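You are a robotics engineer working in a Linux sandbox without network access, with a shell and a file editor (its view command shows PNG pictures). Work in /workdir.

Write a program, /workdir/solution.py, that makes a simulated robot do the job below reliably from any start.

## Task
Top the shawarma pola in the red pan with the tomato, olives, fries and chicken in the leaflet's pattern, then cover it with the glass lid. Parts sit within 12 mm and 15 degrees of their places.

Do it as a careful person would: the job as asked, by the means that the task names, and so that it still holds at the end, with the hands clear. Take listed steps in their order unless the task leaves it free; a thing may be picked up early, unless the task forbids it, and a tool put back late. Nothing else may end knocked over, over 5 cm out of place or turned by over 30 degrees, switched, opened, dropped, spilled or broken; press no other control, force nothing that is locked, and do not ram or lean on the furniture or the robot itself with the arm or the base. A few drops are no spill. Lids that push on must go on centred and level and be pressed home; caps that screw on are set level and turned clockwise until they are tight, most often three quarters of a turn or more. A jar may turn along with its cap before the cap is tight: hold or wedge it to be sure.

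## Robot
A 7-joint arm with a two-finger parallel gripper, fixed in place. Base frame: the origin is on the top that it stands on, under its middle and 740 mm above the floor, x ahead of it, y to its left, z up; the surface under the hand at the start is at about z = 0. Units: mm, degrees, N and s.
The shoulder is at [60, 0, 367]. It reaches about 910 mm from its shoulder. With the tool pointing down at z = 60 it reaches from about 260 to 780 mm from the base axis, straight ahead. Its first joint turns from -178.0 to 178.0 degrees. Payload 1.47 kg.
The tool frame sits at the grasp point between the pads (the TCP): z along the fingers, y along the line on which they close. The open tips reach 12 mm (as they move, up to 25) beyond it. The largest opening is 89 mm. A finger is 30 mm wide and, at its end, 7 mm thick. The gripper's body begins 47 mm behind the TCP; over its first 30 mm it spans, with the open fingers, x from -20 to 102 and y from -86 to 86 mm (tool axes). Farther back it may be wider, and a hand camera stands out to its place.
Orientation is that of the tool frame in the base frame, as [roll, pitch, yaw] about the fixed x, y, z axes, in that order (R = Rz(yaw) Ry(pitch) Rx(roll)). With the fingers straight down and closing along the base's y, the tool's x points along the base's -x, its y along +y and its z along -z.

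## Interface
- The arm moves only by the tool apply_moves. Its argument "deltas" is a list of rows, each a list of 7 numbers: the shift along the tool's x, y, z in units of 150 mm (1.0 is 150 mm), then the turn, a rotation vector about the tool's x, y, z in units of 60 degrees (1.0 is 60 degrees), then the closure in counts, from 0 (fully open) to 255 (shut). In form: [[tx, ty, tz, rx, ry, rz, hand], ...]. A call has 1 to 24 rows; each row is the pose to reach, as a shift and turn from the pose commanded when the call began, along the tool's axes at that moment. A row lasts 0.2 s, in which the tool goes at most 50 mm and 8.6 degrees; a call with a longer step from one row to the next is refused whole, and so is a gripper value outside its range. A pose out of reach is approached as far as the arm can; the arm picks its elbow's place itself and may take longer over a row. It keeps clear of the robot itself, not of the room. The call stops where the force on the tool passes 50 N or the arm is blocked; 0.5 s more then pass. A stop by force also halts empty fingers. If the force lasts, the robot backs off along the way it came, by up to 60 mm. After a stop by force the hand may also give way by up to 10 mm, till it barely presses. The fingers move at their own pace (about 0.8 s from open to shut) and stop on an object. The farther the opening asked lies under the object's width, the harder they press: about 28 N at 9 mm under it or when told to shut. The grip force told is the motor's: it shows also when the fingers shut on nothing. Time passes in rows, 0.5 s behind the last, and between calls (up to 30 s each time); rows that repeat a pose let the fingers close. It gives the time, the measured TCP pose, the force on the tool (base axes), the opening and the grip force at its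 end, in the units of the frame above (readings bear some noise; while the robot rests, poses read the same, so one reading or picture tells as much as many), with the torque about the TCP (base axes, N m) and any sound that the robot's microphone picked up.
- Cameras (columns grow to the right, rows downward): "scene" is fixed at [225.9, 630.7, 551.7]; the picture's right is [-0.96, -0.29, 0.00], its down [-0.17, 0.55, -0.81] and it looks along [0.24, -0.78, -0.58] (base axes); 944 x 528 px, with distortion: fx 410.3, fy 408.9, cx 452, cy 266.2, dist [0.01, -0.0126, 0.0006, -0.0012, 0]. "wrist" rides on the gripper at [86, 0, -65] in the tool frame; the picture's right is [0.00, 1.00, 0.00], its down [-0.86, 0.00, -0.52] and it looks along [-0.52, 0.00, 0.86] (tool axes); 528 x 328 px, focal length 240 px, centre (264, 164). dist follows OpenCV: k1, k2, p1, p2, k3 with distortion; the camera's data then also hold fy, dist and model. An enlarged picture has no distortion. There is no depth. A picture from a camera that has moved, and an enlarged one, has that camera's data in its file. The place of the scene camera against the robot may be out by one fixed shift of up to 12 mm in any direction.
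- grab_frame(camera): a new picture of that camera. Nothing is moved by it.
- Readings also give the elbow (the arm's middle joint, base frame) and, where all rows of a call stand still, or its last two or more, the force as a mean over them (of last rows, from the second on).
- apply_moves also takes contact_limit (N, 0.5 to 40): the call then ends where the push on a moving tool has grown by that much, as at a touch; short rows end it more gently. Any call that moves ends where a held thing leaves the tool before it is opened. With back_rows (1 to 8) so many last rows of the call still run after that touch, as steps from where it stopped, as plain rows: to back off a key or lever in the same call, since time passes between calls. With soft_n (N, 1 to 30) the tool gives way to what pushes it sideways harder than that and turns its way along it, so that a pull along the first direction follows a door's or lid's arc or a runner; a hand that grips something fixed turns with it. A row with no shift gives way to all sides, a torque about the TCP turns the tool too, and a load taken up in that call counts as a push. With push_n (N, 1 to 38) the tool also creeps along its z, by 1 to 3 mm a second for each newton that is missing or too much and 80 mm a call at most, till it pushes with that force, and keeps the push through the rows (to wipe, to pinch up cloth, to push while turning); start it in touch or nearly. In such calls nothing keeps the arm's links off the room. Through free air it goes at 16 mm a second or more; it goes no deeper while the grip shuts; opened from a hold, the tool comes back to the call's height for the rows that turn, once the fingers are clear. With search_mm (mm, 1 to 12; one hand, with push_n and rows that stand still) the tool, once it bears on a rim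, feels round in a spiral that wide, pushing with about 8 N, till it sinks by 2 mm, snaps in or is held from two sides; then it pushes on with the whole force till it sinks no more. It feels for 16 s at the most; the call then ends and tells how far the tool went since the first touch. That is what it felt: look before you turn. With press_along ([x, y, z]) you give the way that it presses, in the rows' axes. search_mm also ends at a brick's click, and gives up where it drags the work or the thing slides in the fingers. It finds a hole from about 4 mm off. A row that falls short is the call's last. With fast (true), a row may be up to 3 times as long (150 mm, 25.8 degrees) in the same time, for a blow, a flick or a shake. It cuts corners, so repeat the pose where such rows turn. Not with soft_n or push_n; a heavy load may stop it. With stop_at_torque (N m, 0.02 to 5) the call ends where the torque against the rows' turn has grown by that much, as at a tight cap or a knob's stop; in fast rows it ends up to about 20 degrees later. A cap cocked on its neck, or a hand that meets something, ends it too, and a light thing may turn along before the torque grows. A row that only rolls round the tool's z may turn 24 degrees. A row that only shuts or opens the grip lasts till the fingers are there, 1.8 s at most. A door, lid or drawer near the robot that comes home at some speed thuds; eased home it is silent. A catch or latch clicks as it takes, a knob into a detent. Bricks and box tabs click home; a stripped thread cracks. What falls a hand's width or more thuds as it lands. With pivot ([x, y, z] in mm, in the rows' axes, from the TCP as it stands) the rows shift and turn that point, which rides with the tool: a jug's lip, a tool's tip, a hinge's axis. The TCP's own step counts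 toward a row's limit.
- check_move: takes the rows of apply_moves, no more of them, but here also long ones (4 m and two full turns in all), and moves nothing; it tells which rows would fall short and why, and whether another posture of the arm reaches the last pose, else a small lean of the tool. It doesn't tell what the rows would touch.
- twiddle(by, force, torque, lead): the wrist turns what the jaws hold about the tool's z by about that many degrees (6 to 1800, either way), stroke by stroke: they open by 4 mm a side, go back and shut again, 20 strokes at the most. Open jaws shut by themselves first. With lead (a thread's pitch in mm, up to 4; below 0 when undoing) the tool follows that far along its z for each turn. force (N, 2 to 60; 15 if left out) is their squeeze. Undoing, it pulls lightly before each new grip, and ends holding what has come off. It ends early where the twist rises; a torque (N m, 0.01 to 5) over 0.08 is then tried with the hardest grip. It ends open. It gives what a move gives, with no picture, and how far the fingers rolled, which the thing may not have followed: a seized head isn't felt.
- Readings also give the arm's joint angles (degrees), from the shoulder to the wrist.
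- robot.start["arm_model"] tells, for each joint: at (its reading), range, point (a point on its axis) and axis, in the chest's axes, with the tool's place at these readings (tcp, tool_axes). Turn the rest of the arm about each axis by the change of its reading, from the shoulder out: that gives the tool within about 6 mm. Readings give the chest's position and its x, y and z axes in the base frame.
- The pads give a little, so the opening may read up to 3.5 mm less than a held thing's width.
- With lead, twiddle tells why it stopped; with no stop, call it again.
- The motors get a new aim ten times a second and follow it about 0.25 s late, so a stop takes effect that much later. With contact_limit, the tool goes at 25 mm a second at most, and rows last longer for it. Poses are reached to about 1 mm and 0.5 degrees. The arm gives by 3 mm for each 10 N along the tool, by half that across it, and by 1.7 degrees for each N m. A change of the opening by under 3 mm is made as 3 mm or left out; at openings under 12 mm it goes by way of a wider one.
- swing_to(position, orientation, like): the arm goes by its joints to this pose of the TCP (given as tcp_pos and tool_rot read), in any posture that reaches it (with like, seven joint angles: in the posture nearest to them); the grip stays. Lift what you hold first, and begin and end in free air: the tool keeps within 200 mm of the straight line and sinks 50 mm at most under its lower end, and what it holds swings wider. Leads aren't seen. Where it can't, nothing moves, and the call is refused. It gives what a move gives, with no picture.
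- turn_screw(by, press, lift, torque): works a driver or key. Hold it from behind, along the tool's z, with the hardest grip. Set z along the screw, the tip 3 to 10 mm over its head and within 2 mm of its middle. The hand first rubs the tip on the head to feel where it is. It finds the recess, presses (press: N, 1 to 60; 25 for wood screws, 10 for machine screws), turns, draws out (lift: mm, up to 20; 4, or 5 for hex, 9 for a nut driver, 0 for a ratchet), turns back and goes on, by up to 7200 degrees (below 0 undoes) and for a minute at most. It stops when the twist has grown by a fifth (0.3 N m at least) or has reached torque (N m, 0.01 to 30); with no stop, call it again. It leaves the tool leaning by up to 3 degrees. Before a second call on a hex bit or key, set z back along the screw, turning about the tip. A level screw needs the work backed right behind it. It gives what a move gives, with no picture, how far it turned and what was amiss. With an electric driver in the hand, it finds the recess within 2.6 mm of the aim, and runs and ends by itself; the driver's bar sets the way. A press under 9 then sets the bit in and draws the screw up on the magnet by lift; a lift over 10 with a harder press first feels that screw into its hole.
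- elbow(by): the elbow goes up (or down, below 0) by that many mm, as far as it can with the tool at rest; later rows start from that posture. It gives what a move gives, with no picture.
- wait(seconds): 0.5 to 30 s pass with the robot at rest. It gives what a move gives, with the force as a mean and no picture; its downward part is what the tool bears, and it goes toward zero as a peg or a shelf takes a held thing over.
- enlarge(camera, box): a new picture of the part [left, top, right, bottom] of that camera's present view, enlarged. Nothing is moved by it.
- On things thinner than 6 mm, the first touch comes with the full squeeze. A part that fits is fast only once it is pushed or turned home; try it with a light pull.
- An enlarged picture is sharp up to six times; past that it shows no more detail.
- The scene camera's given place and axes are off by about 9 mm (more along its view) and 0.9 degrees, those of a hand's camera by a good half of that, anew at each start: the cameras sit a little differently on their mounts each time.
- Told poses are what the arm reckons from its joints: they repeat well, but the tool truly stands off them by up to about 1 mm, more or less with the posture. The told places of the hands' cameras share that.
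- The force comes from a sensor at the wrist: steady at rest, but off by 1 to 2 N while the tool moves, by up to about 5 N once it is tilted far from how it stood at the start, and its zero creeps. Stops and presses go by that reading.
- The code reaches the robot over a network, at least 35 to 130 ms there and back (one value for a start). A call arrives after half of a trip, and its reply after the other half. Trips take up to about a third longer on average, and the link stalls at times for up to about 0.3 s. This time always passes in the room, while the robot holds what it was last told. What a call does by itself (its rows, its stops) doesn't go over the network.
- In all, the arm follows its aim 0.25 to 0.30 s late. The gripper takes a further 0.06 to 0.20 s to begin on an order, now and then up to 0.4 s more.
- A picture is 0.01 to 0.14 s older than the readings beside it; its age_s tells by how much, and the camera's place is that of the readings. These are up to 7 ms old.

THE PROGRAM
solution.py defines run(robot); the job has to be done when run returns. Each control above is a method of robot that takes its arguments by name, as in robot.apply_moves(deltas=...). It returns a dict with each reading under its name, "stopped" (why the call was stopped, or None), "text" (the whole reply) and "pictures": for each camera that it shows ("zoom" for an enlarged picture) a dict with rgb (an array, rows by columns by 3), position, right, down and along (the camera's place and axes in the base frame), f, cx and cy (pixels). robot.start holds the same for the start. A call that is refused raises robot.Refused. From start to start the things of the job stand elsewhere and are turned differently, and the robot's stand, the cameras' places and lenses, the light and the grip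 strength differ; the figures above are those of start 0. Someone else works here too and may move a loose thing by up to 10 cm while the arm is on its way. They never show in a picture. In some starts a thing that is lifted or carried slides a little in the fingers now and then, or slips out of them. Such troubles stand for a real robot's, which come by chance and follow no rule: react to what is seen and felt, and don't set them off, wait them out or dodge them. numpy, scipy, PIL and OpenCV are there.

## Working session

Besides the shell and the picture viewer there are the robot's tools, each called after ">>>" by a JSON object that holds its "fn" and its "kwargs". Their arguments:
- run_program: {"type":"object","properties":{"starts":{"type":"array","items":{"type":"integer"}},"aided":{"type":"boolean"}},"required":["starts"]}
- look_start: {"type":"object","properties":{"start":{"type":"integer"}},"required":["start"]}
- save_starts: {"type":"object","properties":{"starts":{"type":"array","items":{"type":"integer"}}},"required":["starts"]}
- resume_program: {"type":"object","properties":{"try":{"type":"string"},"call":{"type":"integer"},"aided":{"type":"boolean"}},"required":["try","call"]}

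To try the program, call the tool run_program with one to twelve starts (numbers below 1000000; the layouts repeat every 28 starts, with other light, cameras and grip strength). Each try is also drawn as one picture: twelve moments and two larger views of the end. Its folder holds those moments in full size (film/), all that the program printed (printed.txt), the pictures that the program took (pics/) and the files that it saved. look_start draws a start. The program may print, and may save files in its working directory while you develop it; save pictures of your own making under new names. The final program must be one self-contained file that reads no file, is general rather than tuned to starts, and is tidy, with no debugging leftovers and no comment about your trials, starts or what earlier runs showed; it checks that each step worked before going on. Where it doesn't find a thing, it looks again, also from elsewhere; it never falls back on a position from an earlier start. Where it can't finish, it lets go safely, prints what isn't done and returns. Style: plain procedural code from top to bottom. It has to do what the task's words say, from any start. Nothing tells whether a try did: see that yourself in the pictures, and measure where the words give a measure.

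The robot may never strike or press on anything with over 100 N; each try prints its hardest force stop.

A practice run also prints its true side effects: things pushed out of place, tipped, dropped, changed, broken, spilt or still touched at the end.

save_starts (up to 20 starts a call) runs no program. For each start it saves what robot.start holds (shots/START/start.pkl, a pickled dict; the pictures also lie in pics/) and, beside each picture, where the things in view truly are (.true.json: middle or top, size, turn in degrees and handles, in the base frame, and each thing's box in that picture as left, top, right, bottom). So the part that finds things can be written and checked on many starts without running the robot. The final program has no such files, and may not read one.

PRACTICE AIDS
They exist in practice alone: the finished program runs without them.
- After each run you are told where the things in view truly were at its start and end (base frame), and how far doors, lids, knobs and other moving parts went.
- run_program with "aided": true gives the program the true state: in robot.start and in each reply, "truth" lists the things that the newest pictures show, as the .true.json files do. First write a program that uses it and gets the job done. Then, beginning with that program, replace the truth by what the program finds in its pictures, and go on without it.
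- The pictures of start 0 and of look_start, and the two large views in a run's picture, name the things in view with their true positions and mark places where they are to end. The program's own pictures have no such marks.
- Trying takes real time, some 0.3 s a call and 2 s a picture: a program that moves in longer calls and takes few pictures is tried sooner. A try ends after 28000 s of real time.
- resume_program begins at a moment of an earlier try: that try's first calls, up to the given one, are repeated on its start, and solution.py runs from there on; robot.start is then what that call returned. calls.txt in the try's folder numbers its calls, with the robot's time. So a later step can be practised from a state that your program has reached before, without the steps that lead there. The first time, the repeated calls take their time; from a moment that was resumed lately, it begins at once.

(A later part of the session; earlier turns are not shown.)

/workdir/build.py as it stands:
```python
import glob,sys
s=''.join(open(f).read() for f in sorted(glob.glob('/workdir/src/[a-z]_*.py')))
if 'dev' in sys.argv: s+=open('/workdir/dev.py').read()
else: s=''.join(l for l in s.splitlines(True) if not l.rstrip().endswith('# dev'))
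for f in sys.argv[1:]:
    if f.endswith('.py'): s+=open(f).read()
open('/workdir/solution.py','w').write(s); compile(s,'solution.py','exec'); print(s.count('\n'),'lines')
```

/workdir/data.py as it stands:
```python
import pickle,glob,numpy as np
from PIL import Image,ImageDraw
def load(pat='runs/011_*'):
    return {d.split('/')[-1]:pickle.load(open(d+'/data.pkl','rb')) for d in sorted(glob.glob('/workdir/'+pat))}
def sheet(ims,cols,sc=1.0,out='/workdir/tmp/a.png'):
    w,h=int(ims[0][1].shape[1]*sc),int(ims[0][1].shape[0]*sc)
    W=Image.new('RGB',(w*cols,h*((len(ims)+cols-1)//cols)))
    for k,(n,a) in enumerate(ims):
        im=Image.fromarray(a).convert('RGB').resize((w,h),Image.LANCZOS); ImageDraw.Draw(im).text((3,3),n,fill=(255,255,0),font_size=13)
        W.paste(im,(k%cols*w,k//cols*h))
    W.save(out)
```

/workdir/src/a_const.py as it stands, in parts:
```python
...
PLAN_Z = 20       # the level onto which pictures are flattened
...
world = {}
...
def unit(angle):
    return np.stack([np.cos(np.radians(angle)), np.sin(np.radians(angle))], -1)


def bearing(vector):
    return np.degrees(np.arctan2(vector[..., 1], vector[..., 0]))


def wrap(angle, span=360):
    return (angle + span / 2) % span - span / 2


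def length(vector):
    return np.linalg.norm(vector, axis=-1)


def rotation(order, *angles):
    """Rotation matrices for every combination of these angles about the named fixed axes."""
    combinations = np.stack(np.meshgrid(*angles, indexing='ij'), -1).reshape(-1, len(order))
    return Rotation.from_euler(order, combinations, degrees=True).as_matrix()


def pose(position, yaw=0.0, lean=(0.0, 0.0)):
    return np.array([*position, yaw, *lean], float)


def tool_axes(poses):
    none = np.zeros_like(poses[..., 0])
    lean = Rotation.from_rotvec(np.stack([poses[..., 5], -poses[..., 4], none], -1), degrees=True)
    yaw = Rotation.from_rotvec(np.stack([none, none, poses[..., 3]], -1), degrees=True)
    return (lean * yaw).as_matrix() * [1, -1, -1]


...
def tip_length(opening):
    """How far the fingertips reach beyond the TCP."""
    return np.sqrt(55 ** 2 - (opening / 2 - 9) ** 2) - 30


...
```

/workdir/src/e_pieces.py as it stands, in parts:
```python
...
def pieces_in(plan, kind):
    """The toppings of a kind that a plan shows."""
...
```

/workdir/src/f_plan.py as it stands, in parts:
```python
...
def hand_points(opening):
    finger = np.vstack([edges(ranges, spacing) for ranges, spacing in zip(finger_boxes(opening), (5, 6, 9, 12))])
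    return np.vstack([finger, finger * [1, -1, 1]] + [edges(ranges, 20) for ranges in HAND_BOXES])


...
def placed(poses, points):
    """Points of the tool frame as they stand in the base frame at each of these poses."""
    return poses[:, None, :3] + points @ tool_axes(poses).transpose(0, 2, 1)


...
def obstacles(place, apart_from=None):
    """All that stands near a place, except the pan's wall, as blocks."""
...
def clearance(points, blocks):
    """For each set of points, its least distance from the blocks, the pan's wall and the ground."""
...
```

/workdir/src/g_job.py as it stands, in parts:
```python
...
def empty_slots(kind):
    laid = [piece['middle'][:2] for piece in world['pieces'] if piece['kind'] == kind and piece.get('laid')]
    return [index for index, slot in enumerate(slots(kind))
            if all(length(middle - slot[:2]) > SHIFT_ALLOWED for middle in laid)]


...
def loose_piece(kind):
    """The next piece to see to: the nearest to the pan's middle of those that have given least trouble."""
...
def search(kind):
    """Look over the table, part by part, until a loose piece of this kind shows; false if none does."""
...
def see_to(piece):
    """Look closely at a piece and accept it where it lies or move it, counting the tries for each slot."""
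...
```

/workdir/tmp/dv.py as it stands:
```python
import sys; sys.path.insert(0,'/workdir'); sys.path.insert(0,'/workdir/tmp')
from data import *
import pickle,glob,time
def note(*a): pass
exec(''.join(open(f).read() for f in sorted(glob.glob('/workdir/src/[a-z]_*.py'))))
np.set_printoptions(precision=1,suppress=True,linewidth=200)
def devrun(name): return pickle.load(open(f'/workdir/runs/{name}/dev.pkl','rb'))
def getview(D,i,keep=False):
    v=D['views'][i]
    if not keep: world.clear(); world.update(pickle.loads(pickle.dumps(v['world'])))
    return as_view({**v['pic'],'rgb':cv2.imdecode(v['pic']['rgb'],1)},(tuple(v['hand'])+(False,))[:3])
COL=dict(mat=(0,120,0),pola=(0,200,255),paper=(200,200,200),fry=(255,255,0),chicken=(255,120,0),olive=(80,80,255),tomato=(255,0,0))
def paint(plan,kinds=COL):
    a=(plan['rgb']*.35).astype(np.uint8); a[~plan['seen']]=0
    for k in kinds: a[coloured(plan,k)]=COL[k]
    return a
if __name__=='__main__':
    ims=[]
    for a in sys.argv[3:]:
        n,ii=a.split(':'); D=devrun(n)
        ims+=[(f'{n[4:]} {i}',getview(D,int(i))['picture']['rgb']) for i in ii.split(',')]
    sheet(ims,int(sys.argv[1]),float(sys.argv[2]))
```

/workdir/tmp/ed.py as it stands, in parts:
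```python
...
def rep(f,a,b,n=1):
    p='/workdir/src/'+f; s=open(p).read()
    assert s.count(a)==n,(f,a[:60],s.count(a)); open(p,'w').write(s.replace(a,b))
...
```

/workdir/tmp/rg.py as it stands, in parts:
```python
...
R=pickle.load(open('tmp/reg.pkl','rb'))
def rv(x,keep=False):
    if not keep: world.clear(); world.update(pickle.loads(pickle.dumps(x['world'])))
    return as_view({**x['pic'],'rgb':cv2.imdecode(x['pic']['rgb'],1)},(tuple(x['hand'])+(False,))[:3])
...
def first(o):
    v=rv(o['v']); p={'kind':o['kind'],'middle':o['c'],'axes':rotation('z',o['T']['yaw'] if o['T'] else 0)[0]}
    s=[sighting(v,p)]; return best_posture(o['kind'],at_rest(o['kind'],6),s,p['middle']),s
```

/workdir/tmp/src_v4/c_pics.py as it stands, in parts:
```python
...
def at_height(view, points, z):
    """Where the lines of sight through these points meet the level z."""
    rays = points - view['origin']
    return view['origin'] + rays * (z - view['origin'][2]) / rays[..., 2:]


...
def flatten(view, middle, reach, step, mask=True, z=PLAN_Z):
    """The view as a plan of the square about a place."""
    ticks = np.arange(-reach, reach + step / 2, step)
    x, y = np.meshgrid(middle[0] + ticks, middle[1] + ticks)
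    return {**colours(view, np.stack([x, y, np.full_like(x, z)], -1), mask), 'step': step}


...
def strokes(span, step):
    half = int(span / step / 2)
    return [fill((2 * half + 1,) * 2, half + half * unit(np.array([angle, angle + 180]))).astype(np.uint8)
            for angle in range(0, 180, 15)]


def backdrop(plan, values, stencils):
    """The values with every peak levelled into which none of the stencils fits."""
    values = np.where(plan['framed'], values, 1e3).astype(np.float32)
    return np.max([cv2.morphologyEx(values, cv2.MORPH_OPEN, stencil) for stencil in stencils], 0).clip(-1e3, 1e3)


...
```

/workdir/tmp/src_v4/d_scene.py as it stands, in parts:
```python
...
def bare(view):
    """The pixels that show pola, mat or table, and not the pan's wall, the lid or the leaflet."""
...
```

View /workdir/tmp/a.png

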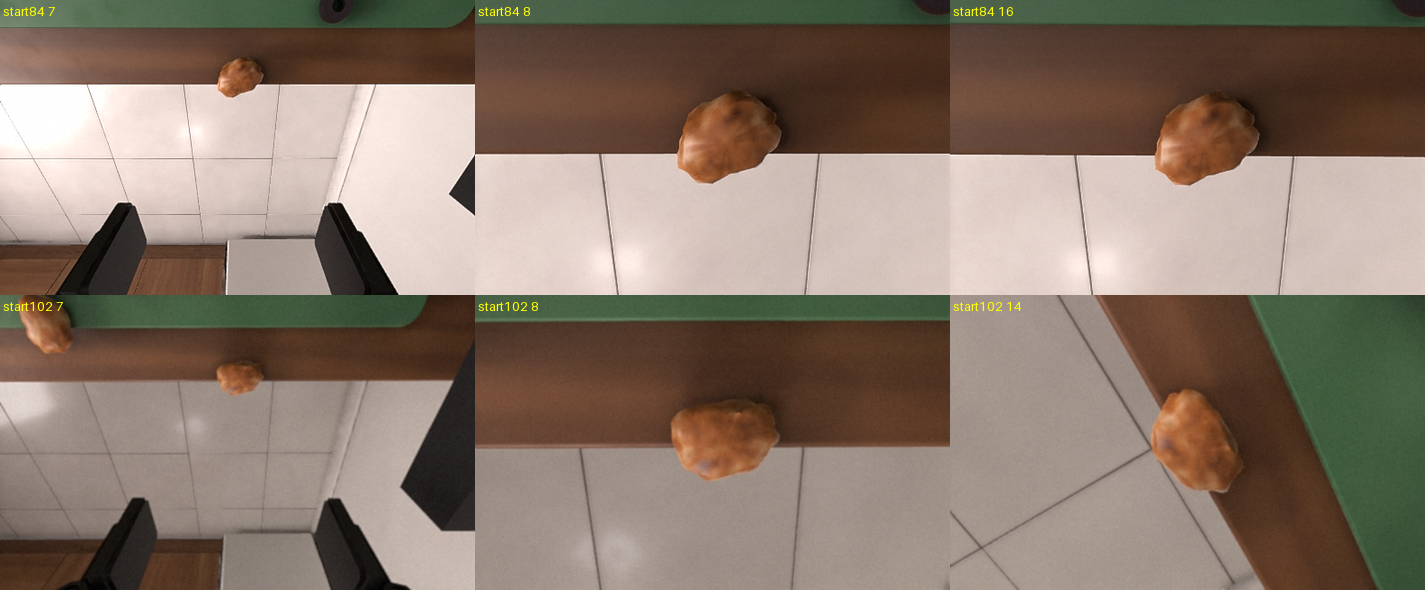

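```bash
cd /workdir && cat src/c_pics.py
```

```text
# ---------------------------------------------------------------- pictures

def mounted(picture, error):
    """The picture's camera, corrected by a shift and a turn of its mount."""
    axes = np.column_stack([picture['right'], picture['down'], picture['along']])
    return {'origin': picture['position'] + axes @ error[:3],
            'axes': axes @ Rotation.from_rotvec(error[3:], degrees=True).as_matrix(),
            'f': picture['f'], 'centre': np.array([picture['cx'], picture['cy']])}


def project(view, points):
    seen = (points - view['origin']) @ view['axes']
    return seen[..., :2] / np.maximum(seen[..., 2:], 1) * view['f'] + view['centre']


def at_height(view, points, z):
    """Where the lines of sight through these points meet the level z."""
    rays = points - view['origin']
    return view['origin'] + rays * (z - view['origin'][2]) / rays[..., 2:]


def sight(view, pixels, z):
    """Where the lines of sight through these pixels meet the level z."""
    rays = np.column_stack([(pixels - view['centre']) / view['f'], np.ones(len(pixels))])
    return at_height(view, view['origin'] + rays @ view['axes'].T, z)


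def fill(size, corners):
    """A mask of the convex hull of these pixels."""
    hull = cv2.convexHull(np.round(np.clip(corners, -3e4, 3e4) * 16).astype(np.int32))
    return cv2.fillConvexPoly(np.zeros(size, np.uint8), hull, 1, shift=4) > 0


def covered(view, points):
    return fill(view['rgb'].shape[:2], project(view, points))


def sample(view, image, points):
    """The values of an image of this view at points in space, zero beyond its edge."""
    pixels = project(view, points).astype(np.float32)
    return cv2.remap(image.astype(np.float32), pixels, None, cv2.INTER_LINEAR)


def as_view(picture, hand):
    """A picture with its corrected camera and a mask of what the fingers and their load leave open."""
    view = mounted(picture, world['camera error'])
    view.update(picture=picture, hand=hand, rgb=cv2.GaussianBlur(picture['rgb'].astype(np.float32), (0, 0), 0.7))
    view['open'] = np.ones(view['rgb'].shape[:2], bool)
    where, opening, loaded = hand
    load = [((-55, 55), (0, opening / 2), (5, 30))] if loaded else []
    for ranges in finger_boxes(opening) + load:
        corners = lattice(*(np.array(ranges) + [-4, 4]), spacing=200)
        for side in (1, -1):
            view['open'] &= ~covered(view, where[:3] + corners * [1, side, 1] @ tool_axes(where).T)
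    return view


def colours(view, points, mask=True):
    """The colour, hue and saturation at a grid of points, and whether each is in sight."""
    rgb = sample(view, view['rgb'], points)
    logs = np.log(rgb + 4) - world['white']
    red, yellow = logs[..., 0] - logs[..., 1], logs[..., 1] - logs[..., 2]
    return {'view': view, 'points': points, 'rgb': rgb, 'seen': sample(view, view['open'] & mask, points) > 0.99,
            'framed': sample(view, np.ones(view['open'].shape), points) > 0.99,
            'hue': np.degrees(np.arctan2(yellow, red)), 'saturation': np.hypot(red, yellow)}


def flatten(view, middle, reach, step, mask=True, z=PLAN_Z):
    """The view as a plan of the square about a place."""
    ticks = np.arange(-reach, reach + step / 2, step)
    x, y = np.meshgrid(middle[0] + ticks, middle[1] + ticks)
    return {**colours(view, np.stack([x, y, np.full_like(x, z)], -1), mask), 'step': step}


def balance_white(picture):
    """Take the camera's colour cast from the green of the mat."""
    rgb = picture['rgb'].astype(np.float32)
    green = (rgb[..., 1] > 1.12 * rgb[..., 0]) & (rgb[..., 1] > 1.12 * rgb[..., 2])
    if green.mean() > 0.02:
        world['white'] = (np.median(np.log(rgb[green] + 4), 0) - [-0.38, 0, -0.32]).astype(np.float32)


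def disc(diameter, step):
    cells = int(diameter / step / 2) * 2 + 1
    return cv2.getStructuringElement(cv2.MORPH_ELLIPSE, (cells, cells))


def strokes(span, step):
    half = int(span / step / 2)
    return [fill((2 * half + 1,) * 2, half + half * unit(np.array([angle, angle + 180]))).astype(np.uint8)
            for angle in range(0, 180, 15)]


def backdrop(plan, values, stencils):
    """The values with every peak levelled into which none of the stencils fits."""
    values = np.where(plan['framed'], values, 1e3).astype(np.float32)
    return np.max([cv2.morphologyEx(values, cv2.MORPH_OPEN, stencil) for stencil in stencils], 0).clip(-1e3, 1e3)


def patch_areas(mask, step):
    """For each cell, the area of the patch that it belongs to."""
    labels = ndimage.label(mask)[0]
    return np.bincount(labels.ravel())[labels] * step ** 2 * mask


def on_pola(plan):
    return in_pan(at_height(plan['view'], plan['points'], POLA_Z))


def typical(values):
    return np.median(values) if values.size else 0


def coloured(plan, kind):
    """The cells of a plan that have the colour of this kind of thing."""
    hue, saturation, rgb, step = plan['hue'], plan['saturation'], plan['rgb'], plan['step']
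    light = rgb.max(-1)
    grey = (saturation < 0.22) | ((hue < 15) & (hue > -120) & (saturation < 0.45))
    if kind == 'mat':
        mask = (hue > 108) & (saturation > 0.25)
    elif kind == 'pola':
        mask = (hue > 40) & (hue < 108) & (saturation > 0.1) & (rgb[..., 1] > 0.7 * rgb[..., 0])
        mask &= light > 0.6 * typical(light[mask & plan['seen']])
    elif kind == 'paper':
        mask = grey & (light > 80)
    elif kind == 'knob':
        mask = (grey | ((hue < 55) & (saturation < 0.35))) & (light < 215)
        darker = cv2.morphologyEx(np.log(light + 4), cv2.MORPH_BLACKHAT, disc(60, step)) > 0.3
        mask &= darker | ~on_pola(plan)
    elif kind == 'tomato':
        glare = (hue > -50) & (hue < 22) & (saturation > 0.12) & (light > 190)
        mask = glare | ((hue > -15) & (hue < 33) & (saturation > np.where(hue < 22, 0.4, 0.6)))
        mask |= patch_areas(~mask, step) < 700
    elif kind == 'olive':
        dark = np.where(plan['seen'], 6 - np.log(light + 4), 0)
        dull = -np.log(np.where(grey & plan['seen'], np.maximum(saturation * (hue > 15), 0.04), saturation + 0.04))
        stencils = strokes(50, step)
        darker, duller = (values - backdrop(plan, values, stencils) for values in (dark, dull))
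        mask = grey & (darker + 0.3 * duller > 0.4) & (darker > -0.1)
        mask |= (darker > 0.55) & (cv2.dilate(mask.astype(np.uint8), disc(4, step)) > 0)
        mask &= ~coloured(plan, 'tomato')
    elif kind == 'fry':
        yellow = np.where((hue > 58) & (hue < 108), saturation, 0)
        plain = np.where(on_pola(plan) & (yellow == 0), typical(yellow[on_pola(plan) & (yellow > 0)]), yellow)
        mask = (yellow > 0.45) & (yellow > backdrop(plan, plain, [disc(30, step)]) + 0.12)
    else:
        brown = (hue > 28) & (hue < np.where(light > 245, 90, 61)) & (saturation > 0.22)
        red = saturation * np.cos(np.radians(hue))
        brown &= ~on_pola(plan) | (red > typical(red[on_pola(plan) & plan['seen']]) + 0.07)
        glow = np.where(brown, rgb[..., 0] + rgb[..., 1], 0)
        mask = glow > 1.15 * backdrop(plan, glow, strokes(55, step)) + 5
    return (mask | (patch_areas(~mask, step) < 100)) & plan['seen']


def votes(plan, mask):
    """1 where a plan shows the thing, -1 where it shows something else, 0 where it shows nothing."""
    cells = np.where(plan['seen'], 2.0 * mask - 1, 0).astype(np.float32)
    return cv2.GaussianBlur(cells, (0, 0), 1)


def match(plan, evidence, body, near):
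    """Slide the outline that a body would show near a place over the evidence.

    Returns the votes that it gathers (mm2), their share of its area, and its best place in the plan.
    """
    view, step, z = plan['view'], plan['step'], plan['points'][0, 0, 2]
    outline = (at_height(view, near + body, z) - at_height(view, near, z))[:, :2] / step
    half = int(np.abs(outline).max() + 3 / step) + 1
    inside = fill((2 * half + 1,) * 2, outline + half).astype(np.float32)
    fringe = cv2.dilate(inside, disc(5, step)) - inside
    scores = cv2.filter2D(evidence, -1, inside - 0.3 * fringe, borderType=cv2.BORDER_CONSTANT)
    best = np.unravel_index(scores.argmax(), scores.shape)
    return scores[best] * step ** 2, scores[best] / (inside.sum() + 0.3 * fringe.sum()), plan['points'][best]
```

```bash
cd /workdir && cat > tmp/cw.py <<'EOF'
from dv import *
ims=[]
for n,i,c in (('024_start84',8,(271,157,8)),('024_start84',20,(271,157,8)),('024_start102',8,(243,159,8)),('024_start112',8,(271,157,8)),('024_start90',8,(400,160,8))):
    D=devrun(n); v=getview(D,i); c=np.array(c,float)
    plan=flatten(v,at_height(v,c,PLAN_Z),45,0.5,bare(v))
    rgb=plan['rgb']
    ims+=[(n[4:],rgb.astype(np.uint8)),('mask',paint(plan,['chicken'])),('sat',np.dstack([np.clip(plan['saturation']*220,0,255)]*3).astype(np.uint8)),('hue',np.dstack([np.clip((plan['hue']-20)*6,0,255)]*3).astype(np.uint8)),('glow',np.dstack([np.clip((rgb[...,0]+rgb[...,1])*.7,0,255)]*3).astype(np.uint8))]
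sheet(ims,5,1.4)
EOF
cd tmp && python3 cw.py
```

```text
(no output)
```

View /workdir/tmp/a.png

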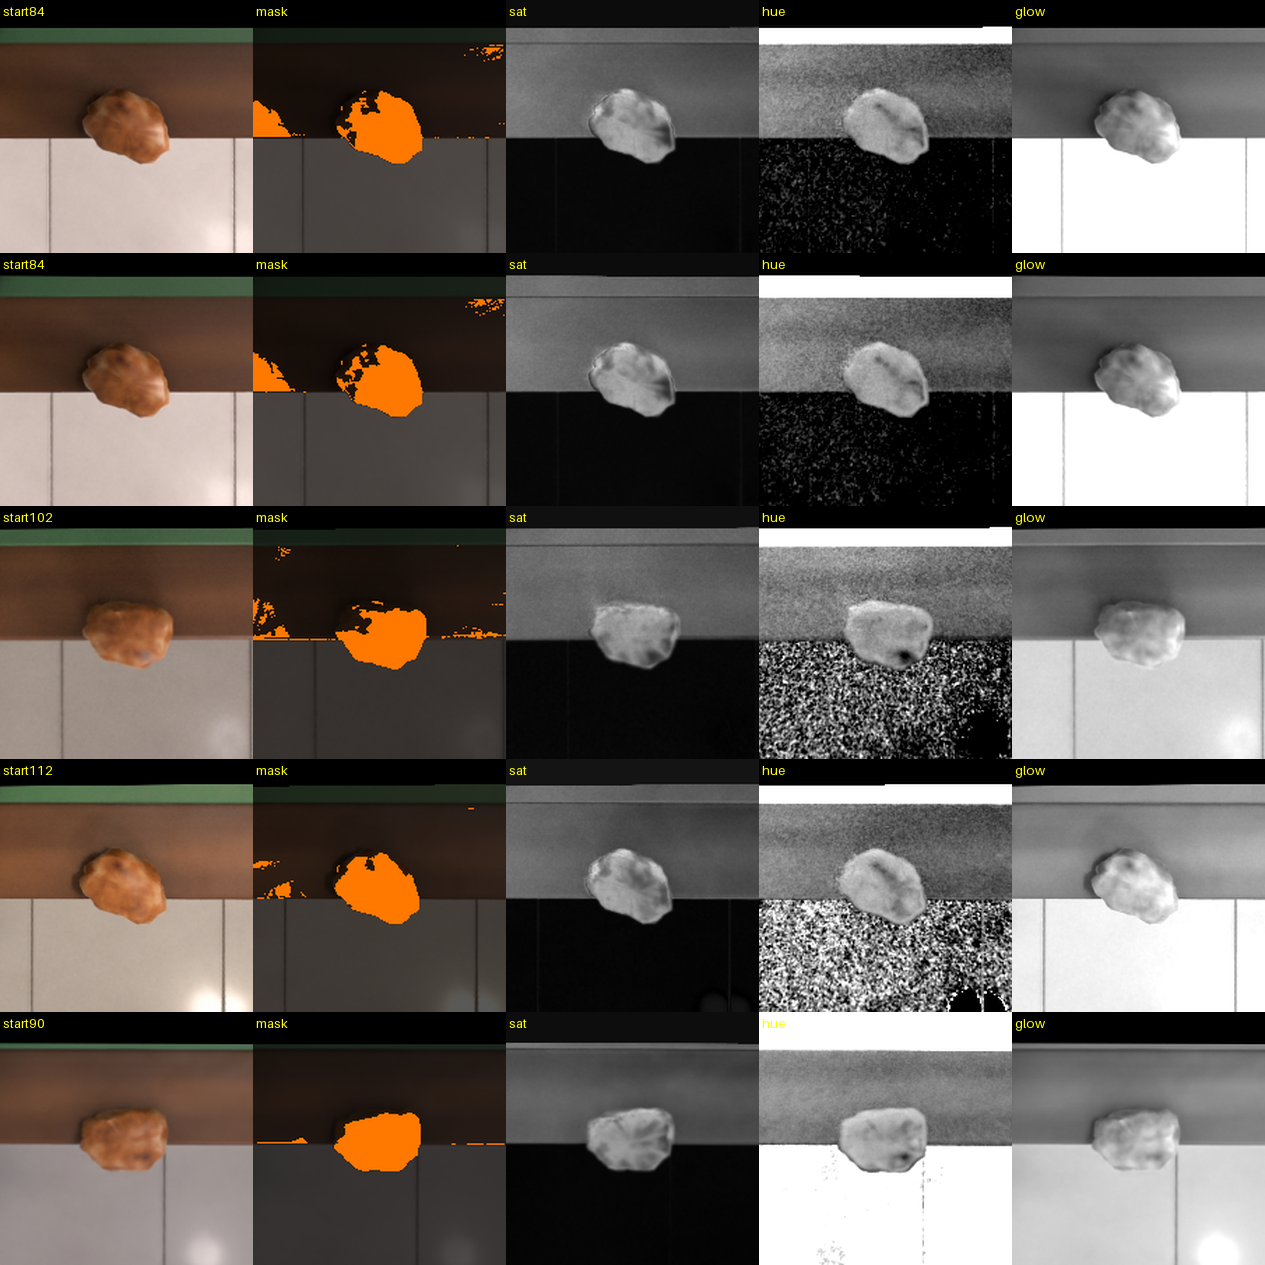

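```bash
cd /workdir/tmp && cat mk.py rg.py; cat ed.py; ls -la *.pkl | head -20; nproc
```

```text
# dataset of examined pieces: (run, view index, zoom, kind, fit, truth)
from dv import *
import re
out=[]; conf={}; wide=[]
for r in sorted(glob.glob('runs/019_*')+glob.glob('runs/02*_*')):
    n=r[5:]
    try: D=devrun(n)
    except Exception: continue
    L=open(r+'/log.txt').read().splitlines(); last=None; conf[n]=[]
    for k,l in enumerate(L):
        m=re.search(r' view (\d+) .*zoom',l)
        if m: last=int(m[1])
        m=re.search(r'(examine (\w+)|two views) \[([^\]]*)\].*share ([\d.]+)',l)
        if not m: continue
        c=np.array(m[3].split(),float); x=D['views'][last]
        if m[2]:
            kind=m[2]; T=sorted([t for t in x['truth'] if kind[:3] in t['name']],key=lambda t:length(np.array(t['centre'][:2])-c[:2]))
            T=T[0] if T and length(np.array(T[0]['centre'][:2])-c[:2])<8 else None
            out.append(dict(n=n,i=last,kind=kind,c=c,share=float(m[4]),T=T,v={k:x[k] for k in ('pic','hand','world')},second=None))
            if float(m[4])>.6: conf[n].append((kind,c))
        else: out[-1]['second']={k:x[k] for k in ('pic','hand','world')}
    idx=[i for i,x in enumerate(D['views']) if x['pic']['f']<300 and 'handles' in x['world'] and x['hand'][1]>20 and not (len(x['hand'])>2 and x['hand'][2])]
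    W=D['views'][idx[0]]['world']
    wide+=[dict(n=n,i=i,v={**{k:D['views'][i][k] for k in ('pic','hand')},'world':W}) for i in (0,1,3,4)]+[dict(n=n,i=i,v={k:D['views'][i][k] for k in ('pic','hand','world')}) for i in idx[::5]]
pickle.dump(dict(ex=out,conf=conf,wide=wide),open('tmp/reg.pkl','wb')); print(len(out),len(wide),sum(o['second'] is not None for o in out))
from dv import *
import dv
R=pickle.load(open('tmp/reg.pkl','rb'))
def rv(x,keep=False):
    if not keep: world.clear(); world.update(pickle.loads(pickle.dumps(x['world'])))
    return as_view({**x['pic'],'rgb':cv2.imdecode(x['pic']['rgb'],1)},(tuple(x['hand'])+(False,))[:3])
dv.close_up=lambda view,place,reach:view
def first(o):
    v=rv(o['v']); p={'kind':o['kind'],'middle':o['c'],'axes':rotation('z',o['T']['yaw'] if o['T'] else 0)[0]}
    s=[sighting(v,p)]; return best_posture(o['kind'],at_rest(o['kind'],6),s,p['middle']),s
import sys
def rep(f,a,b,n=1):
    p='/workdir/src/'+f; s=open(p).read()
    assert s.count(a)==n,(f,a[:60],s.count(a)); open(p,'w').write(s.replace(a,b))
def between(f,a,b,new):
    p='/workdir/src/'+f; s=open(p).read(); i=s.index(a); j=s.index(b,i); open(p,'w').write(s[:i]+new+s[j:])
-rw-r--r-- 1 agent agent      3664 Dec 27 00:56 T-101.pkl
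-rw-r--r-- 1 agent agent      3664 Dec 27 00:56 T-110.pkl
-rw-r--r-- 1 agent agent      3664 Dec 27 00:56 T-111.pkl
-rw-r--r-- 1 agent agent      3664 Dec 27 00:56 T0-11.pkl
-rw-r--r-- 1 agent agent      3664 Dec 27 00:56 T001.pkl
-rw-r--r-- 1 agent agent      3664 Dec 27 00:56 T010.pkl
-rw-r--r-- 1 agent agent    659421 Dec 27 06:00 calv.pkl
-rw-r--r-- 1 agent agent   8064164 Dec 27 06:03 chM.pkl
-rw-r--r-- 1 agent agent  88707623 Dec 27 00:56 chV.pkl
-rw-r--r-- 1 agent agent  19139384 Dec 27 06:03 chz.pkl
-rw-r--r-- 1 agent agent    645817 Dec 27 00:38 col.pkl
-rw-r--r-- 1 agent agent  20071460 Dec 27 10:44 faces.pkl
-rw-r--r-- 1 agent agent      1404 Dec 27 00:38 fix.pkl
-rw-r--r-- 1 agent agent     35701 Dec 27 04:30 olz.pkl
-rw-r--r-- 1 agent agent 561720768 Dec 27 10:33 reg.pkl
-rw-r--r-- 1 agent agent    461650 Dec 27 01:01 shV.pkl
2
```

```bash
cd /workdir && python3 tmp/mk.py && cat > tmp/cw2.py <<'EOF'
from rg import *
import rg, dv
src=open('/workdir/src/c_pics.py').read()
old="        mask = glow > 1.15 * backdrop(plan, glow, strokes(55, step)) + 5\n"
def variant(th):
    new=old+f"        rich = np.where(brown, saturation * np.sin(np.radians(hue)), 0)\n        mask |= rich > backdrop(plan, rich, strokes(55, step)) + {th}\n"
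    s=src[src.index('def coloured'):src.index('def votes')].replace(old,new if th else old)
    exec(s,dv.__dict__)
ex=[o for o in R['ex'] if o['kind']=='chicken' and o['T']]
wood=[o for o in ex if o['T']['centre'][2]<12]; rest=[o for o in ex if o['T']['centre'][2]>=12][::6]
print(len(wood),len(rest))
for th in (0,0.12,0.08):
    variant(th)
    for nm,S in (('wood',wood),('rest',rest)):
        E=[]
        for o in S:
            f,s=first(o); E.append((length(f['middle'][:2]-o['T']['centre'][:2]),abs(wrap(bearing(f['axes'][:,0])-o['T']['yaw'],180)),f['share']))
        E=np.array(E); print(th,nm,'pos',E[:,0].mean().round(2),E[:,0].max().round(1),'yaw',E[:,1].mean().round(1),np.sort(E[:,1])[-4:],'share',E[:,2].mean().round(3),E[:,2].min().round(2))
EOF
cd tmp && time python3 cw2.py
```

```text
Traceback (most recent call last):
  File "/workdir/tmp/mk.py", line 23, in <module>
    W=D['views'][idx[0]]['world']
                 ~~~^^^
IndexError: list index out of range
python3.13: can't open file '/workdir/tmp/cw2.py': [Errno 2] No such file or directory

real	0m0.017s
user	0m0.016s
sys	0m0.000s
```

```bash
cd /workdir && sed -i "s/^    W=D\['views'\]\[idx\[0\]\]/    if not idx: continue\n    W=D['views'][idx[0]]/" tmp/mk.py && python3 tmp/mk.py; cat > tmp/cw2.py <<'EOF'
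from rg import *
import rg, dv
src=open('/workdir/src/c_pics.py').read()
old="        mask = glow > 1.15 * backdrop(plan, glow, strokes(55, step)) + 5\n"
def variant(th):
    new=old+f"        rich = np.where(brown, saturation * np.sin(np.radians(hue)), 0)\n        mask |= rich > backdrop(plan, rich, strokes(55, step)) + {th}\n"
    s=src[src.index('def coloured'):src.index('def votes')].replace(old,new if th else old)
    exec(s,dv.__dict__)
ex=[o for o in R['ex'] if o['kind']=='chicken' and o['T']]
wood=[o for o in ex if o['T']['centre'][2]<12]; rest=[o for o in ex if o['T']['centre'][2]>=12][::6]
print(len(wood),len(rest))
for th in (0,0.12,0.08):
    variant(th)
    for nm,S in (('wood',wood),('rest',rest)):
        E=[]
        for o in S:
            f,s=first(o); E.append((length(f['middle'][:2]-o['T']['centre'][:2]),abs(wrap(bearing(f['axes'][:,0])-o['T']['yaw'],180)),f['share']))
        E=np.array(E); print(th,nm,'pos',E[:,0].mean().round(2),E[:,0].max().round(1),'yaw',E[:,1].mean().round(1),np.sort(E[:,1])[-4:],'share',E[:,2].mean().round(3),E[:,2].min().round(2))
EOF
cd tmp && time python3 cw2.py
```

```text
1921 651 70Traceback (most recent call last):
  File "/workdir/tmp/cw2.py", line 1, in <module>
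    from rg import *
  File "/workdir/tmp/rg.py", line 3, in <module>
    R=pickle.load(open('tmp/reg.pkl','rb'))
                  ~~~~^^^^^^^^^^^^^^^^^^^^
FileNotFoundError: [Errno 2] No such file or directory: 'tmp/reg.pkl'

real	0m0.593s
user	0m0.737s
sys	0m0.056s
```

```bash
cd /workdir && time python3 tmp/cw2.py
```

```text
13 59
0 wood pos 3.02 5.5 yaw 27.4 [44. 86. 86. 88.] share 0.703 0.52
0 rest pos 1.3 3.2 yaw 1.5 [ 5.  5.  8. 12.] share 0.906 0.81
0.12 wood pos 1.22 2.0 yaw 3.1 [4. 5. 6. 6.] share 0.919 0.91
0.12 rest pos 1.27 3.2 yaw 1.4 [5. 5. 6. 8.] share 0.907 0.86
0.08 wood pos 1.18 2.0 yaw 2.9 [4. 5. 6. 6.] share 0.919 0.91
0.08 rest pos 1.27 3.2 yaw 1.4 [5. 5. 6. 8.] share 0.907 0.86
real	1m0.351s
user	0m59.739s
sys	0m0.322s
```

```bash
cd /workdir && cat > tmp/cw3.py <<'EOF'
from rg import *
import rg, dv
src=open('/workdir/src/c_pics.py').read()
old="        mask = glow > 1.15 * backdrop(plan, glow, strokes(55, step)) + 5\n"
def variant(th):
    new=old+f"        rich = np.where(brown, saturation * np.sin(np.radians(hue)), 0)\n        mask |= rich > backdrop(plan, rich, strokes(55, step)) + {th}\n"
    s=src[src.index('def coloured'):src.index('def votes')].replace(old,new if th else old)
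    exec(s,dv.__dict__)
th=float(sys.argv[1]); variant(th); good=0; bad=[]
for w in R['wide'][::2]:
    if w['v']['world'].get('leaflet') is None: continue
    view=rv(w['v']); mask=bare(view)
    middle = at_height(view, view['origin'] + view['axes'] @ [0, -0.2, 1], PLAN_Z)
    plan=flatten(view,middle,min(330,1.1*view['origin'][2]),1.25,mask)
    C=[c for k,c in R['conf'][w['n']] if k=='chicken']
    if len(C)<10: continue
    for p in pieces_in(plan,'chicken'):
        if min(length(c[:2]-p['middle'][:2]) for c in C)<15: good+=1
        else: bad.append((w['n'][4:],w['i'],p['middle'][:2].round().astype(int).tolist(),round(float(p['share']),2)))
print(th,'good',good,'bad',len(bad)); print(bad[:40])
EOF
(python3 tmp/cw3.py 0 > tmp/o0.txt & python3 tmp/cw3.py 0.12 > tmp/o1.txt; wait); cat tmp/o0.txt tmp/o1.txt
```

```text
0.0 good 638 bad 62
[('start46', 0, [243, 163], 0.52), ('start46', 157, [247, 161], 0.57), ('start38', 30, [364, 137], 0.65), ('start38', 77, [366, 138], 0.58), ('start38', 98, [624, 139], 0.37), ('start61', 4, [274, 11], 0.45), ('start61', 58, [199, 11], 0.8), ('start61', 58, [274, 11], 0.79), ('start61', 121, [643, -44], 0.85), ('start61', 136, [643, -44], 0.83), ('start61', 151, [643, -45], 0.85), ('start74', 0, [223, -32], 0.64), ('start74', 0, [214, 26], 0.58), ('start74', 0, [369, 122], 0.48), ('start74', 0, [244, 162], 0.62), ('start74', 6, [221, -33], 0.67), ('start74', 6, [212, 25], 0.71), ('start74', 6, [243, 162], 0.61), ('start74', 120, [643, -44], 0.81), ('start74', 135, [642, -44], 0.79), ('start74', 150, [642, -44], 0.79), ('start102', 0, [223, -30], 0.74), ('start102', 0, [300, -19], 0.77), ('start102', 0, [215, 28], 0.74), ('start102', 0, [313, 29], 0.72), ('start102', 3, [303, -17], 0.81), ('start102', 3, [318, 31], 0.78), ('start102',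 6, [222, -30], 0.77), ('start102', 6, [299, -19], 0.73), ('start102', 6, [213, 26], 0.77), ('start102', 6, [313, 28], 0.75), ('start102', 24, [224, -30], 0.8), ('start102', 24, [299, -19], 0.77), ('start112', 0, [199, -43], 0.63), ('start112', 0, [274, -43], 0.56), ('start112', 0, [383, 1], 0.66), ('start112', 0, [274, 11], 0.62), ('start112', 0, [213, 20], 0.64), ('start112', 3, [384, 1], 0.72), ('start112', 6, [273, -43], 0.63)]
0.12 good 649 bad 68
[('start46', 0, [243, 161], 0.8), ('start46', 6, [243, 160], 0.85), ('start46', 29, [242, 157], 0.77), ('start46', 112, [251, 158], 0.26), ('start46', 157, [244, 160], 0.82), ('start46', 167, [244, 160], 0.82), ('start38', 77, [366, 135], 0.83), ('start38', 98, [624, 139], 0.37), ('start61', 4, [273, -44], 0.42), ('start61', 4, [275, 11], 0.58), ('start61', 58, [199, 11], 0.8), ('start61', 58, [274, 11], 0.79), ('start61', 121, [643, -44], 0.85), ('start61', 136, [643, -44], 0.83), ('start61', 151, [643, -45], 0.85), ('start74', 0, [223, -32], 0.64), ('start74', 0, [214, 26], 0.58), ('start74', 0, [368, 121], 0.72), ('start74', 0, [244, 160], 0.83), ('start74', 6, [221, -33], 0.67), ('start74', 6, [212, 25], 0.71), ('start74', 6, [243, 159], 0.85), ('start74', 83, [371, 118], 0.3), ('start74', 120, [643, -44], 0.81), ('start74', 135, [642, -44], 0.79), ('start74', 150, [642, -44], 0.79), ('start102', 0, [223, -30], 0.74), ('start102', 0, [300, -19], 0.77), ('start102', 0, [215, 28], 0.74), ('start102', 0, [313, 29], 0.72), ('start102', 3, [303, -17], 0.81), ('start102', 3, [318, 31], 0.78), ('start102', 6, [222, -30], 0.77), ('start102', 6, [299, -19], 0.73), ('start102', 6, [213, 26], 0.77), ('start102', 6, [313, 28], 0.75), ('start102', 24, [224, -30], 0.8), ('start102', 24, [299, -19], 0.77), ('start112', 0, [199, -43],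 0.63), ('start112', 0, [274, -43], 0.56)]
```

```bash
cd /workdir/tmp && cat > e36.py <<'EOF'
from ed import *
rep('c_pics.py',"""        glow = np.where(brown, rgb[..., 0] + rgb[..., 1], 0)
        mask = glow > 1.15 * backdrop(plan, glow, strokes(55, step)) + 5
""","""        glow, golden = brown * (rgb[..., 0] + rgb[..., 1]), brown * saturation * np.sin(np.radians(hue))
        stencils = strokes(55, step)
        mask = (glow > 1.15 * backdrop(plan, glow, stencils) + 5) | (golden > backdrop(plan, golden, stencils) + 0.12)
""")
EOF
python3 e36.py; cd /workdir; cat > tmp/tb.py <<'EOF'
from dv import *
for n in ('024_start90','024_start102','024_start112'):
    D=devrun(n); getview(D,len(D['views'])-1)
    piece={'kind':'chicken','middle':np.array([338.7,-59.4,17.8]),'axes':rotation('z',78)[0]}
    world['pieces']=[p for p in world['pieces'] if length(p['middle'][:2]-piece['middle'][:2])>10]
    way,opening=-102,34
    grasp=pose(piece['middle'], way, 60*unit(way)); grasp[:3]-=tool_axes(grasp)@(-11,0,tip_length(opening)-5)
    P=placed(grasp[None],hand_points(opening))
    print(n,'ground',clearance(P,[]),'lowest',P[0][P[0,:,2].argmin()], hand_points(opening)[P[0,:,2].argmin()])
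    for b in obstacles(piece['middle']):
        c=clearance(P,[b])
        if c<5.9: print('  ',b['middle'],b['top'],c)
print([l for l in open('runs/024_start102/log.txt') if 'tumble' in l][:1],[l for l in open('runs/024_start112/log.txt') if 'tumble' in l][:1])
EOF
python3 tmp/tb.py
```

```text
024_start90 ground [7.4] lowest [354.9 -65.   11.4] [-15.5 -17.   24.4]
   [380.3  64.1] 29.0 [4.3]
   [290.2  21.5] 25.51999999999999 [2.1]
   [385.4   8.8] 25.51999999999999 [2.1]
024_start102 ground [7.4] lowest [354.9 -65.   11.4] [-15.5 -17.   24.4]
   [313.1  27.6] 25.520000000000017 [2.1]
   [299.3 -18.1] 25.51999999999999 [1.4]
024_start112 ground [7.4] lowest [354.9 -65.   11.4] [-15.5 -17.   24.4]
   [382.    0.2] 25.519999999999992 [2.1]
   [362.2 -50.5] 20.0 [-2.]
['  66.7 c49 tumble [1.  2.7] [339.1 -45.8  37.  -99.   -9.4 -59.3] [337.8 -58.8  67.2  81.   -7.8 -49.4]\n'] ['  62.7 c37 tumble [-2.1  7.7] [ 341.8  -48.    37.  -105.   -15.5  -58. ] [338.6 -61.2  67.2  75.  -12.9 -48.3]\n']
```

```bash
cd /workdir && cat > tmp/flip.py <<'EOF'

def top_pola():
    for n in range(30):
        if not empty_slots('chicken'): break
        if not (loose_piece('chicken') or search('chicken')): break
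        see_to(loose_piece('chicken'))
    print('turns', world['turns'])
def cover(): pass
EOF
python3 build.py dev tmp/flip.py
```

```text
1530 lines
```

>>> {"fn": "run_program", "kwargs": {"starts": [90,102,118], "aided": true}}

```text
start 90: the program ran to its end; ended at 553 s after 442 calls; force stops 0; side effects: none; picture: runs/025_start90/film.png
truly, at the start (base frame, mm): red nonstick pan middle [553.0, -45.0, 38.0], turned -180.0 degrees; glass lid middle [886.0, -42.0, 40.0], turned 180.0 degrees; french fry middle [243.0, -270.0, 6.0], turned -1.0 degrees; chicken piece middle [385.0, 7.0, 18.0], turned 176.0 degrees; olive ring middle [413.0, 70.0, 15.0], turned 0.0 degrees; french fry middle [223.0, -180.0, 16.0], turned -175.0 degrees; chicken piece middle [273.0, -43.0, 18.0], turned 165.0 degrees; olive ring middle [377.0, 65.0, 15.0], turned 137.0 degrees; french fry middle [328.0, -138.0, 16.0], turned -179.0 degrees; chicken piece middle [211.0, -31.0, 18.0], turned -20.0 degrees; olive ring middle [300.0, 96.0, 15.0], turned -30.0 degrees; french fry middle [223.0, -138.0, 16.0], turned -177.0 degrees; chicken piece middle [400.0, 160.0, 8.0], turned -7.0 degrees; olive ring middle [245.0, 12.0, 15.0], turned -1.0 degrees; french fry middle [328.0, -96.0, 16.0], turned -176.0 degrees; chicken piece middle [290.0, 22.0, 18.0], turned 26.0 degrees
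truly, at the end (base frame, mm): red nonstick pan middle [553.0, -45.0, 38.0], turned -180.0 degrees; glass lid middle [886.0, -42.0, 40.0], turned 180.0 degrees; french fry middle [243.0, -270.0, 6.0], turned -1.0 degrees; chicken piece middle [640.0, -44.0, 38.0], turned 90.0 degrees; olive ring middle [413.0, 70.0, 15.0], turned 0.0 degrees; french fry middle [223.0, -180.0, 16.0], turned -175.0 degrees; chicken piece middle [595.0, 32.0, 38.0], turned 151.0 degrees; olive ring middle [377.0, 65.0, 15.0], turned 137.0 degrees; french fry middle [328.0, -138.0, 16.0], turned -179.0 degrees; chicken piece middle [509.0, -123.0, 38.0], turned -29.0 degrees; olive ring middle [300.0, 96.0, 15.0], turned -30.0 degrees; french fry middle [223.0, -138.0, 16.0], turned -177.0 degrees; chicken piece middle [457.0, -48.0, 38.0], turned -90.0 degrees; olive ring middle [245.0, 12.0, 15.0], turned -1.0 degrees; french fry middle [328.0, -102.0, 16.0], turned -172.0 degrees; chicken piece middle [598.0, -121.0, 38.0], turned 31.0 degrees
turns 11
The pola is topped and covered.

start 102: the program ran to its end; ended at 277 s after 185 calls; force stops 0; side effects: none; picture: runs/025_start102/film.png
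truly, at the start (base frame, mm): red nonstick pan middle [553.0, -45.0, 38.0], turned -180.0 degrees; glass lid middle [872.0, 3.0, 40.0], turned -3.0 degrees; french fry middle [275.0, -240.0, 6.0], turned -18.0 degrees; chicken piece middle [367.0, 123.0, 18.0], turned -89.0 degrees; olive ring middle [378.0, 83.0, 15.0], turned 90.0 degrees; french fry middle [223.0, -180.0, 16.0], turned -175.0 degrees; chicken piece middle [298.0, -20.0, 18.0], turned 161.0 degrees; olive ring middle [402.0, -53.0, 15.0], turned 41.0 degrees; french fry middle [328.0, -138.0, 16.0], turned -179.0 degrees; chicken piece middle [222.0, -32.0, 18.0], turned -152.0 degrees; olive ring middle [305.0, 94.0, 15.0], turned -12.0 degrees; french fry middle [223.0, -138.0, 16.0], turned -177.0 degrees; chicken piece middle [243.0, 159.0, 8.0], turned 6.0 degrees; olive ring middle [263.0, 82.0, 15.0], turned 0.0 degrees; french fry middle [328.0, -96.0, 16.0], turned -176.0 degrees; chicken piece middle [313.0, 28.0, 18.0], turned 164.0 degrees
truly, at the end (base frame, mm): red nonstick pan middle [553.0, -45.0, 38.0], turned -180.0 degrees; glass lid middle [872.0, 3.0, 40.0], turned -3.0 degrees; french fry middle [275.0, -240.0, 6.0], turned -18.0 degrees; chicken piece middle [597.0, -120.0, 38.0], turned 29.0 degrees; olive ring middle [378.0, 83.0, 15.0], turned 90.0 degrees; french fry middle [223.0, -180.0, 16.0], turned -175.0 degrees; chicken piece middle [596.0, 33.0, 38.0], turned 150.0 degrees; olive ring middle [402.0, -53.0, 15.0], turned 41.0 degrees; french fry middle [328.0, -138.0, 16.0], turned -179.0 degrees; chicken piece middle [506.0, -121.0, 38.0], turned -29.0 degrees; olive ring middle [305.0, 94.0, 15.0], turned -12.0 degrees; french fry middle [223.0, -138.0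, 16.0], turned -177.0 degrees; chicken piece middle [465.0, -44.0, 38.0], turned -90.0 degrees; olive ring middle [263.0, 82.0, 15.0], turned 0.0 degrees; french fry middle [328.0, -99.0, 16.0], turned -179.0 degrees; chicken piece middle [639.0, -44.0, 38.0], turned 90.0 degrees
turns 2
The pola is topped and covered.

start 118: the program ran to its end; ended at 304 s after 206 calls; force stops 0; side effects: none; picture: runs/025_start118/film.png
truly, at the start (base frame, mm): red nonstick pan middle [553.0, -45.0, 38.0], turned -180.0 degrees; glass lid middle [886.0, -42.0, 40.0], turned 180.0 degrees; french fry middle [243.0, -270.0, 6.0], turned -1.0 degrees; chicken piece middle [385.0, 7.0, 18.0], turned 176.0 degrees; olive ring middle [413.0, 70.0, 15.0], turned 0.0 degrees; french fry middle [223.0, -180.0, 16.0], turned -175.0 degrees; chicken piece middle [273.0, -43.0, 18.0], turned 165.0 degrees; olive ring middle [377.0, 65.0, 15.0], turned 137.0 degrees; french fry middle [328.0, -138.0, 16.0], turned -179.0 degrees; chicken piece middle [211.0, -31.0, 18.0], turned -20.0 degrees; olive ring middle [300.0, 96.0, 15.0], turned -30.0 degrees; french fry middle [223.0, -138.0, 16.0], turned -177.0 degrees; chicken piece middle [400.0, 160.0, 8.0], turned -7.0 degrees; olive ring middle [245.0, 12.0, 15.0], turned -1.0 degrees; french fry middle [328.0, -96.0, 16.0], turned -176.0 degrees; chicken piece middle [290.0, 22.0, 18.0], turned 26.0 degrees
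truly, at the end (base frame, mm): red nonstick pan middle [553.0, -45.0, 38.0], turned -180.0 degrees; glass lid middle [886.0, -42.0, 40.0], turned 180.0 degrees; french fry middle [243.0, -270.0, 6.0], turned -1.0 degrees; chicken piece middle [640.0, -44.0, 38.0], turned 90.0 degrees; olive ring middle [413.0, 70.0, 15.0], turned 0.0 degrees; french fry middle [223.0, -180.0, 16.0], turned -175.0 degrees; chicken piece middle [597.0, 31.0, 38.0], turned 151.0 degrees; olive ring middle [377.0, 65.0, 15.0], turned 137.0 degrees; french fry middle [328.0, -138.0, 16.0], turned -179.0 degrees; chicken piece middle [509.0, -123.0, 38.0], turned -31.0 degrees; olive ring middle [300.0, 96.0, 15.0], turned -30.0 degrees; french fry middle [223.0, -138.0, 16.0], turned -177.0 degrees; chicken piece middle [464.0, -45.0, 38.0], turned -90.0 degrees; olive ring middle [298.0, -62.0, 15.0], turned 0.0 degrees; french fry middle [328.0, -97.0, 16.0], turned -176.0 degrees; chicken piece middle [596.0, -123.0, 38.0], turned 31.0 degrees
turns 5
The pola is topped and covered.
```

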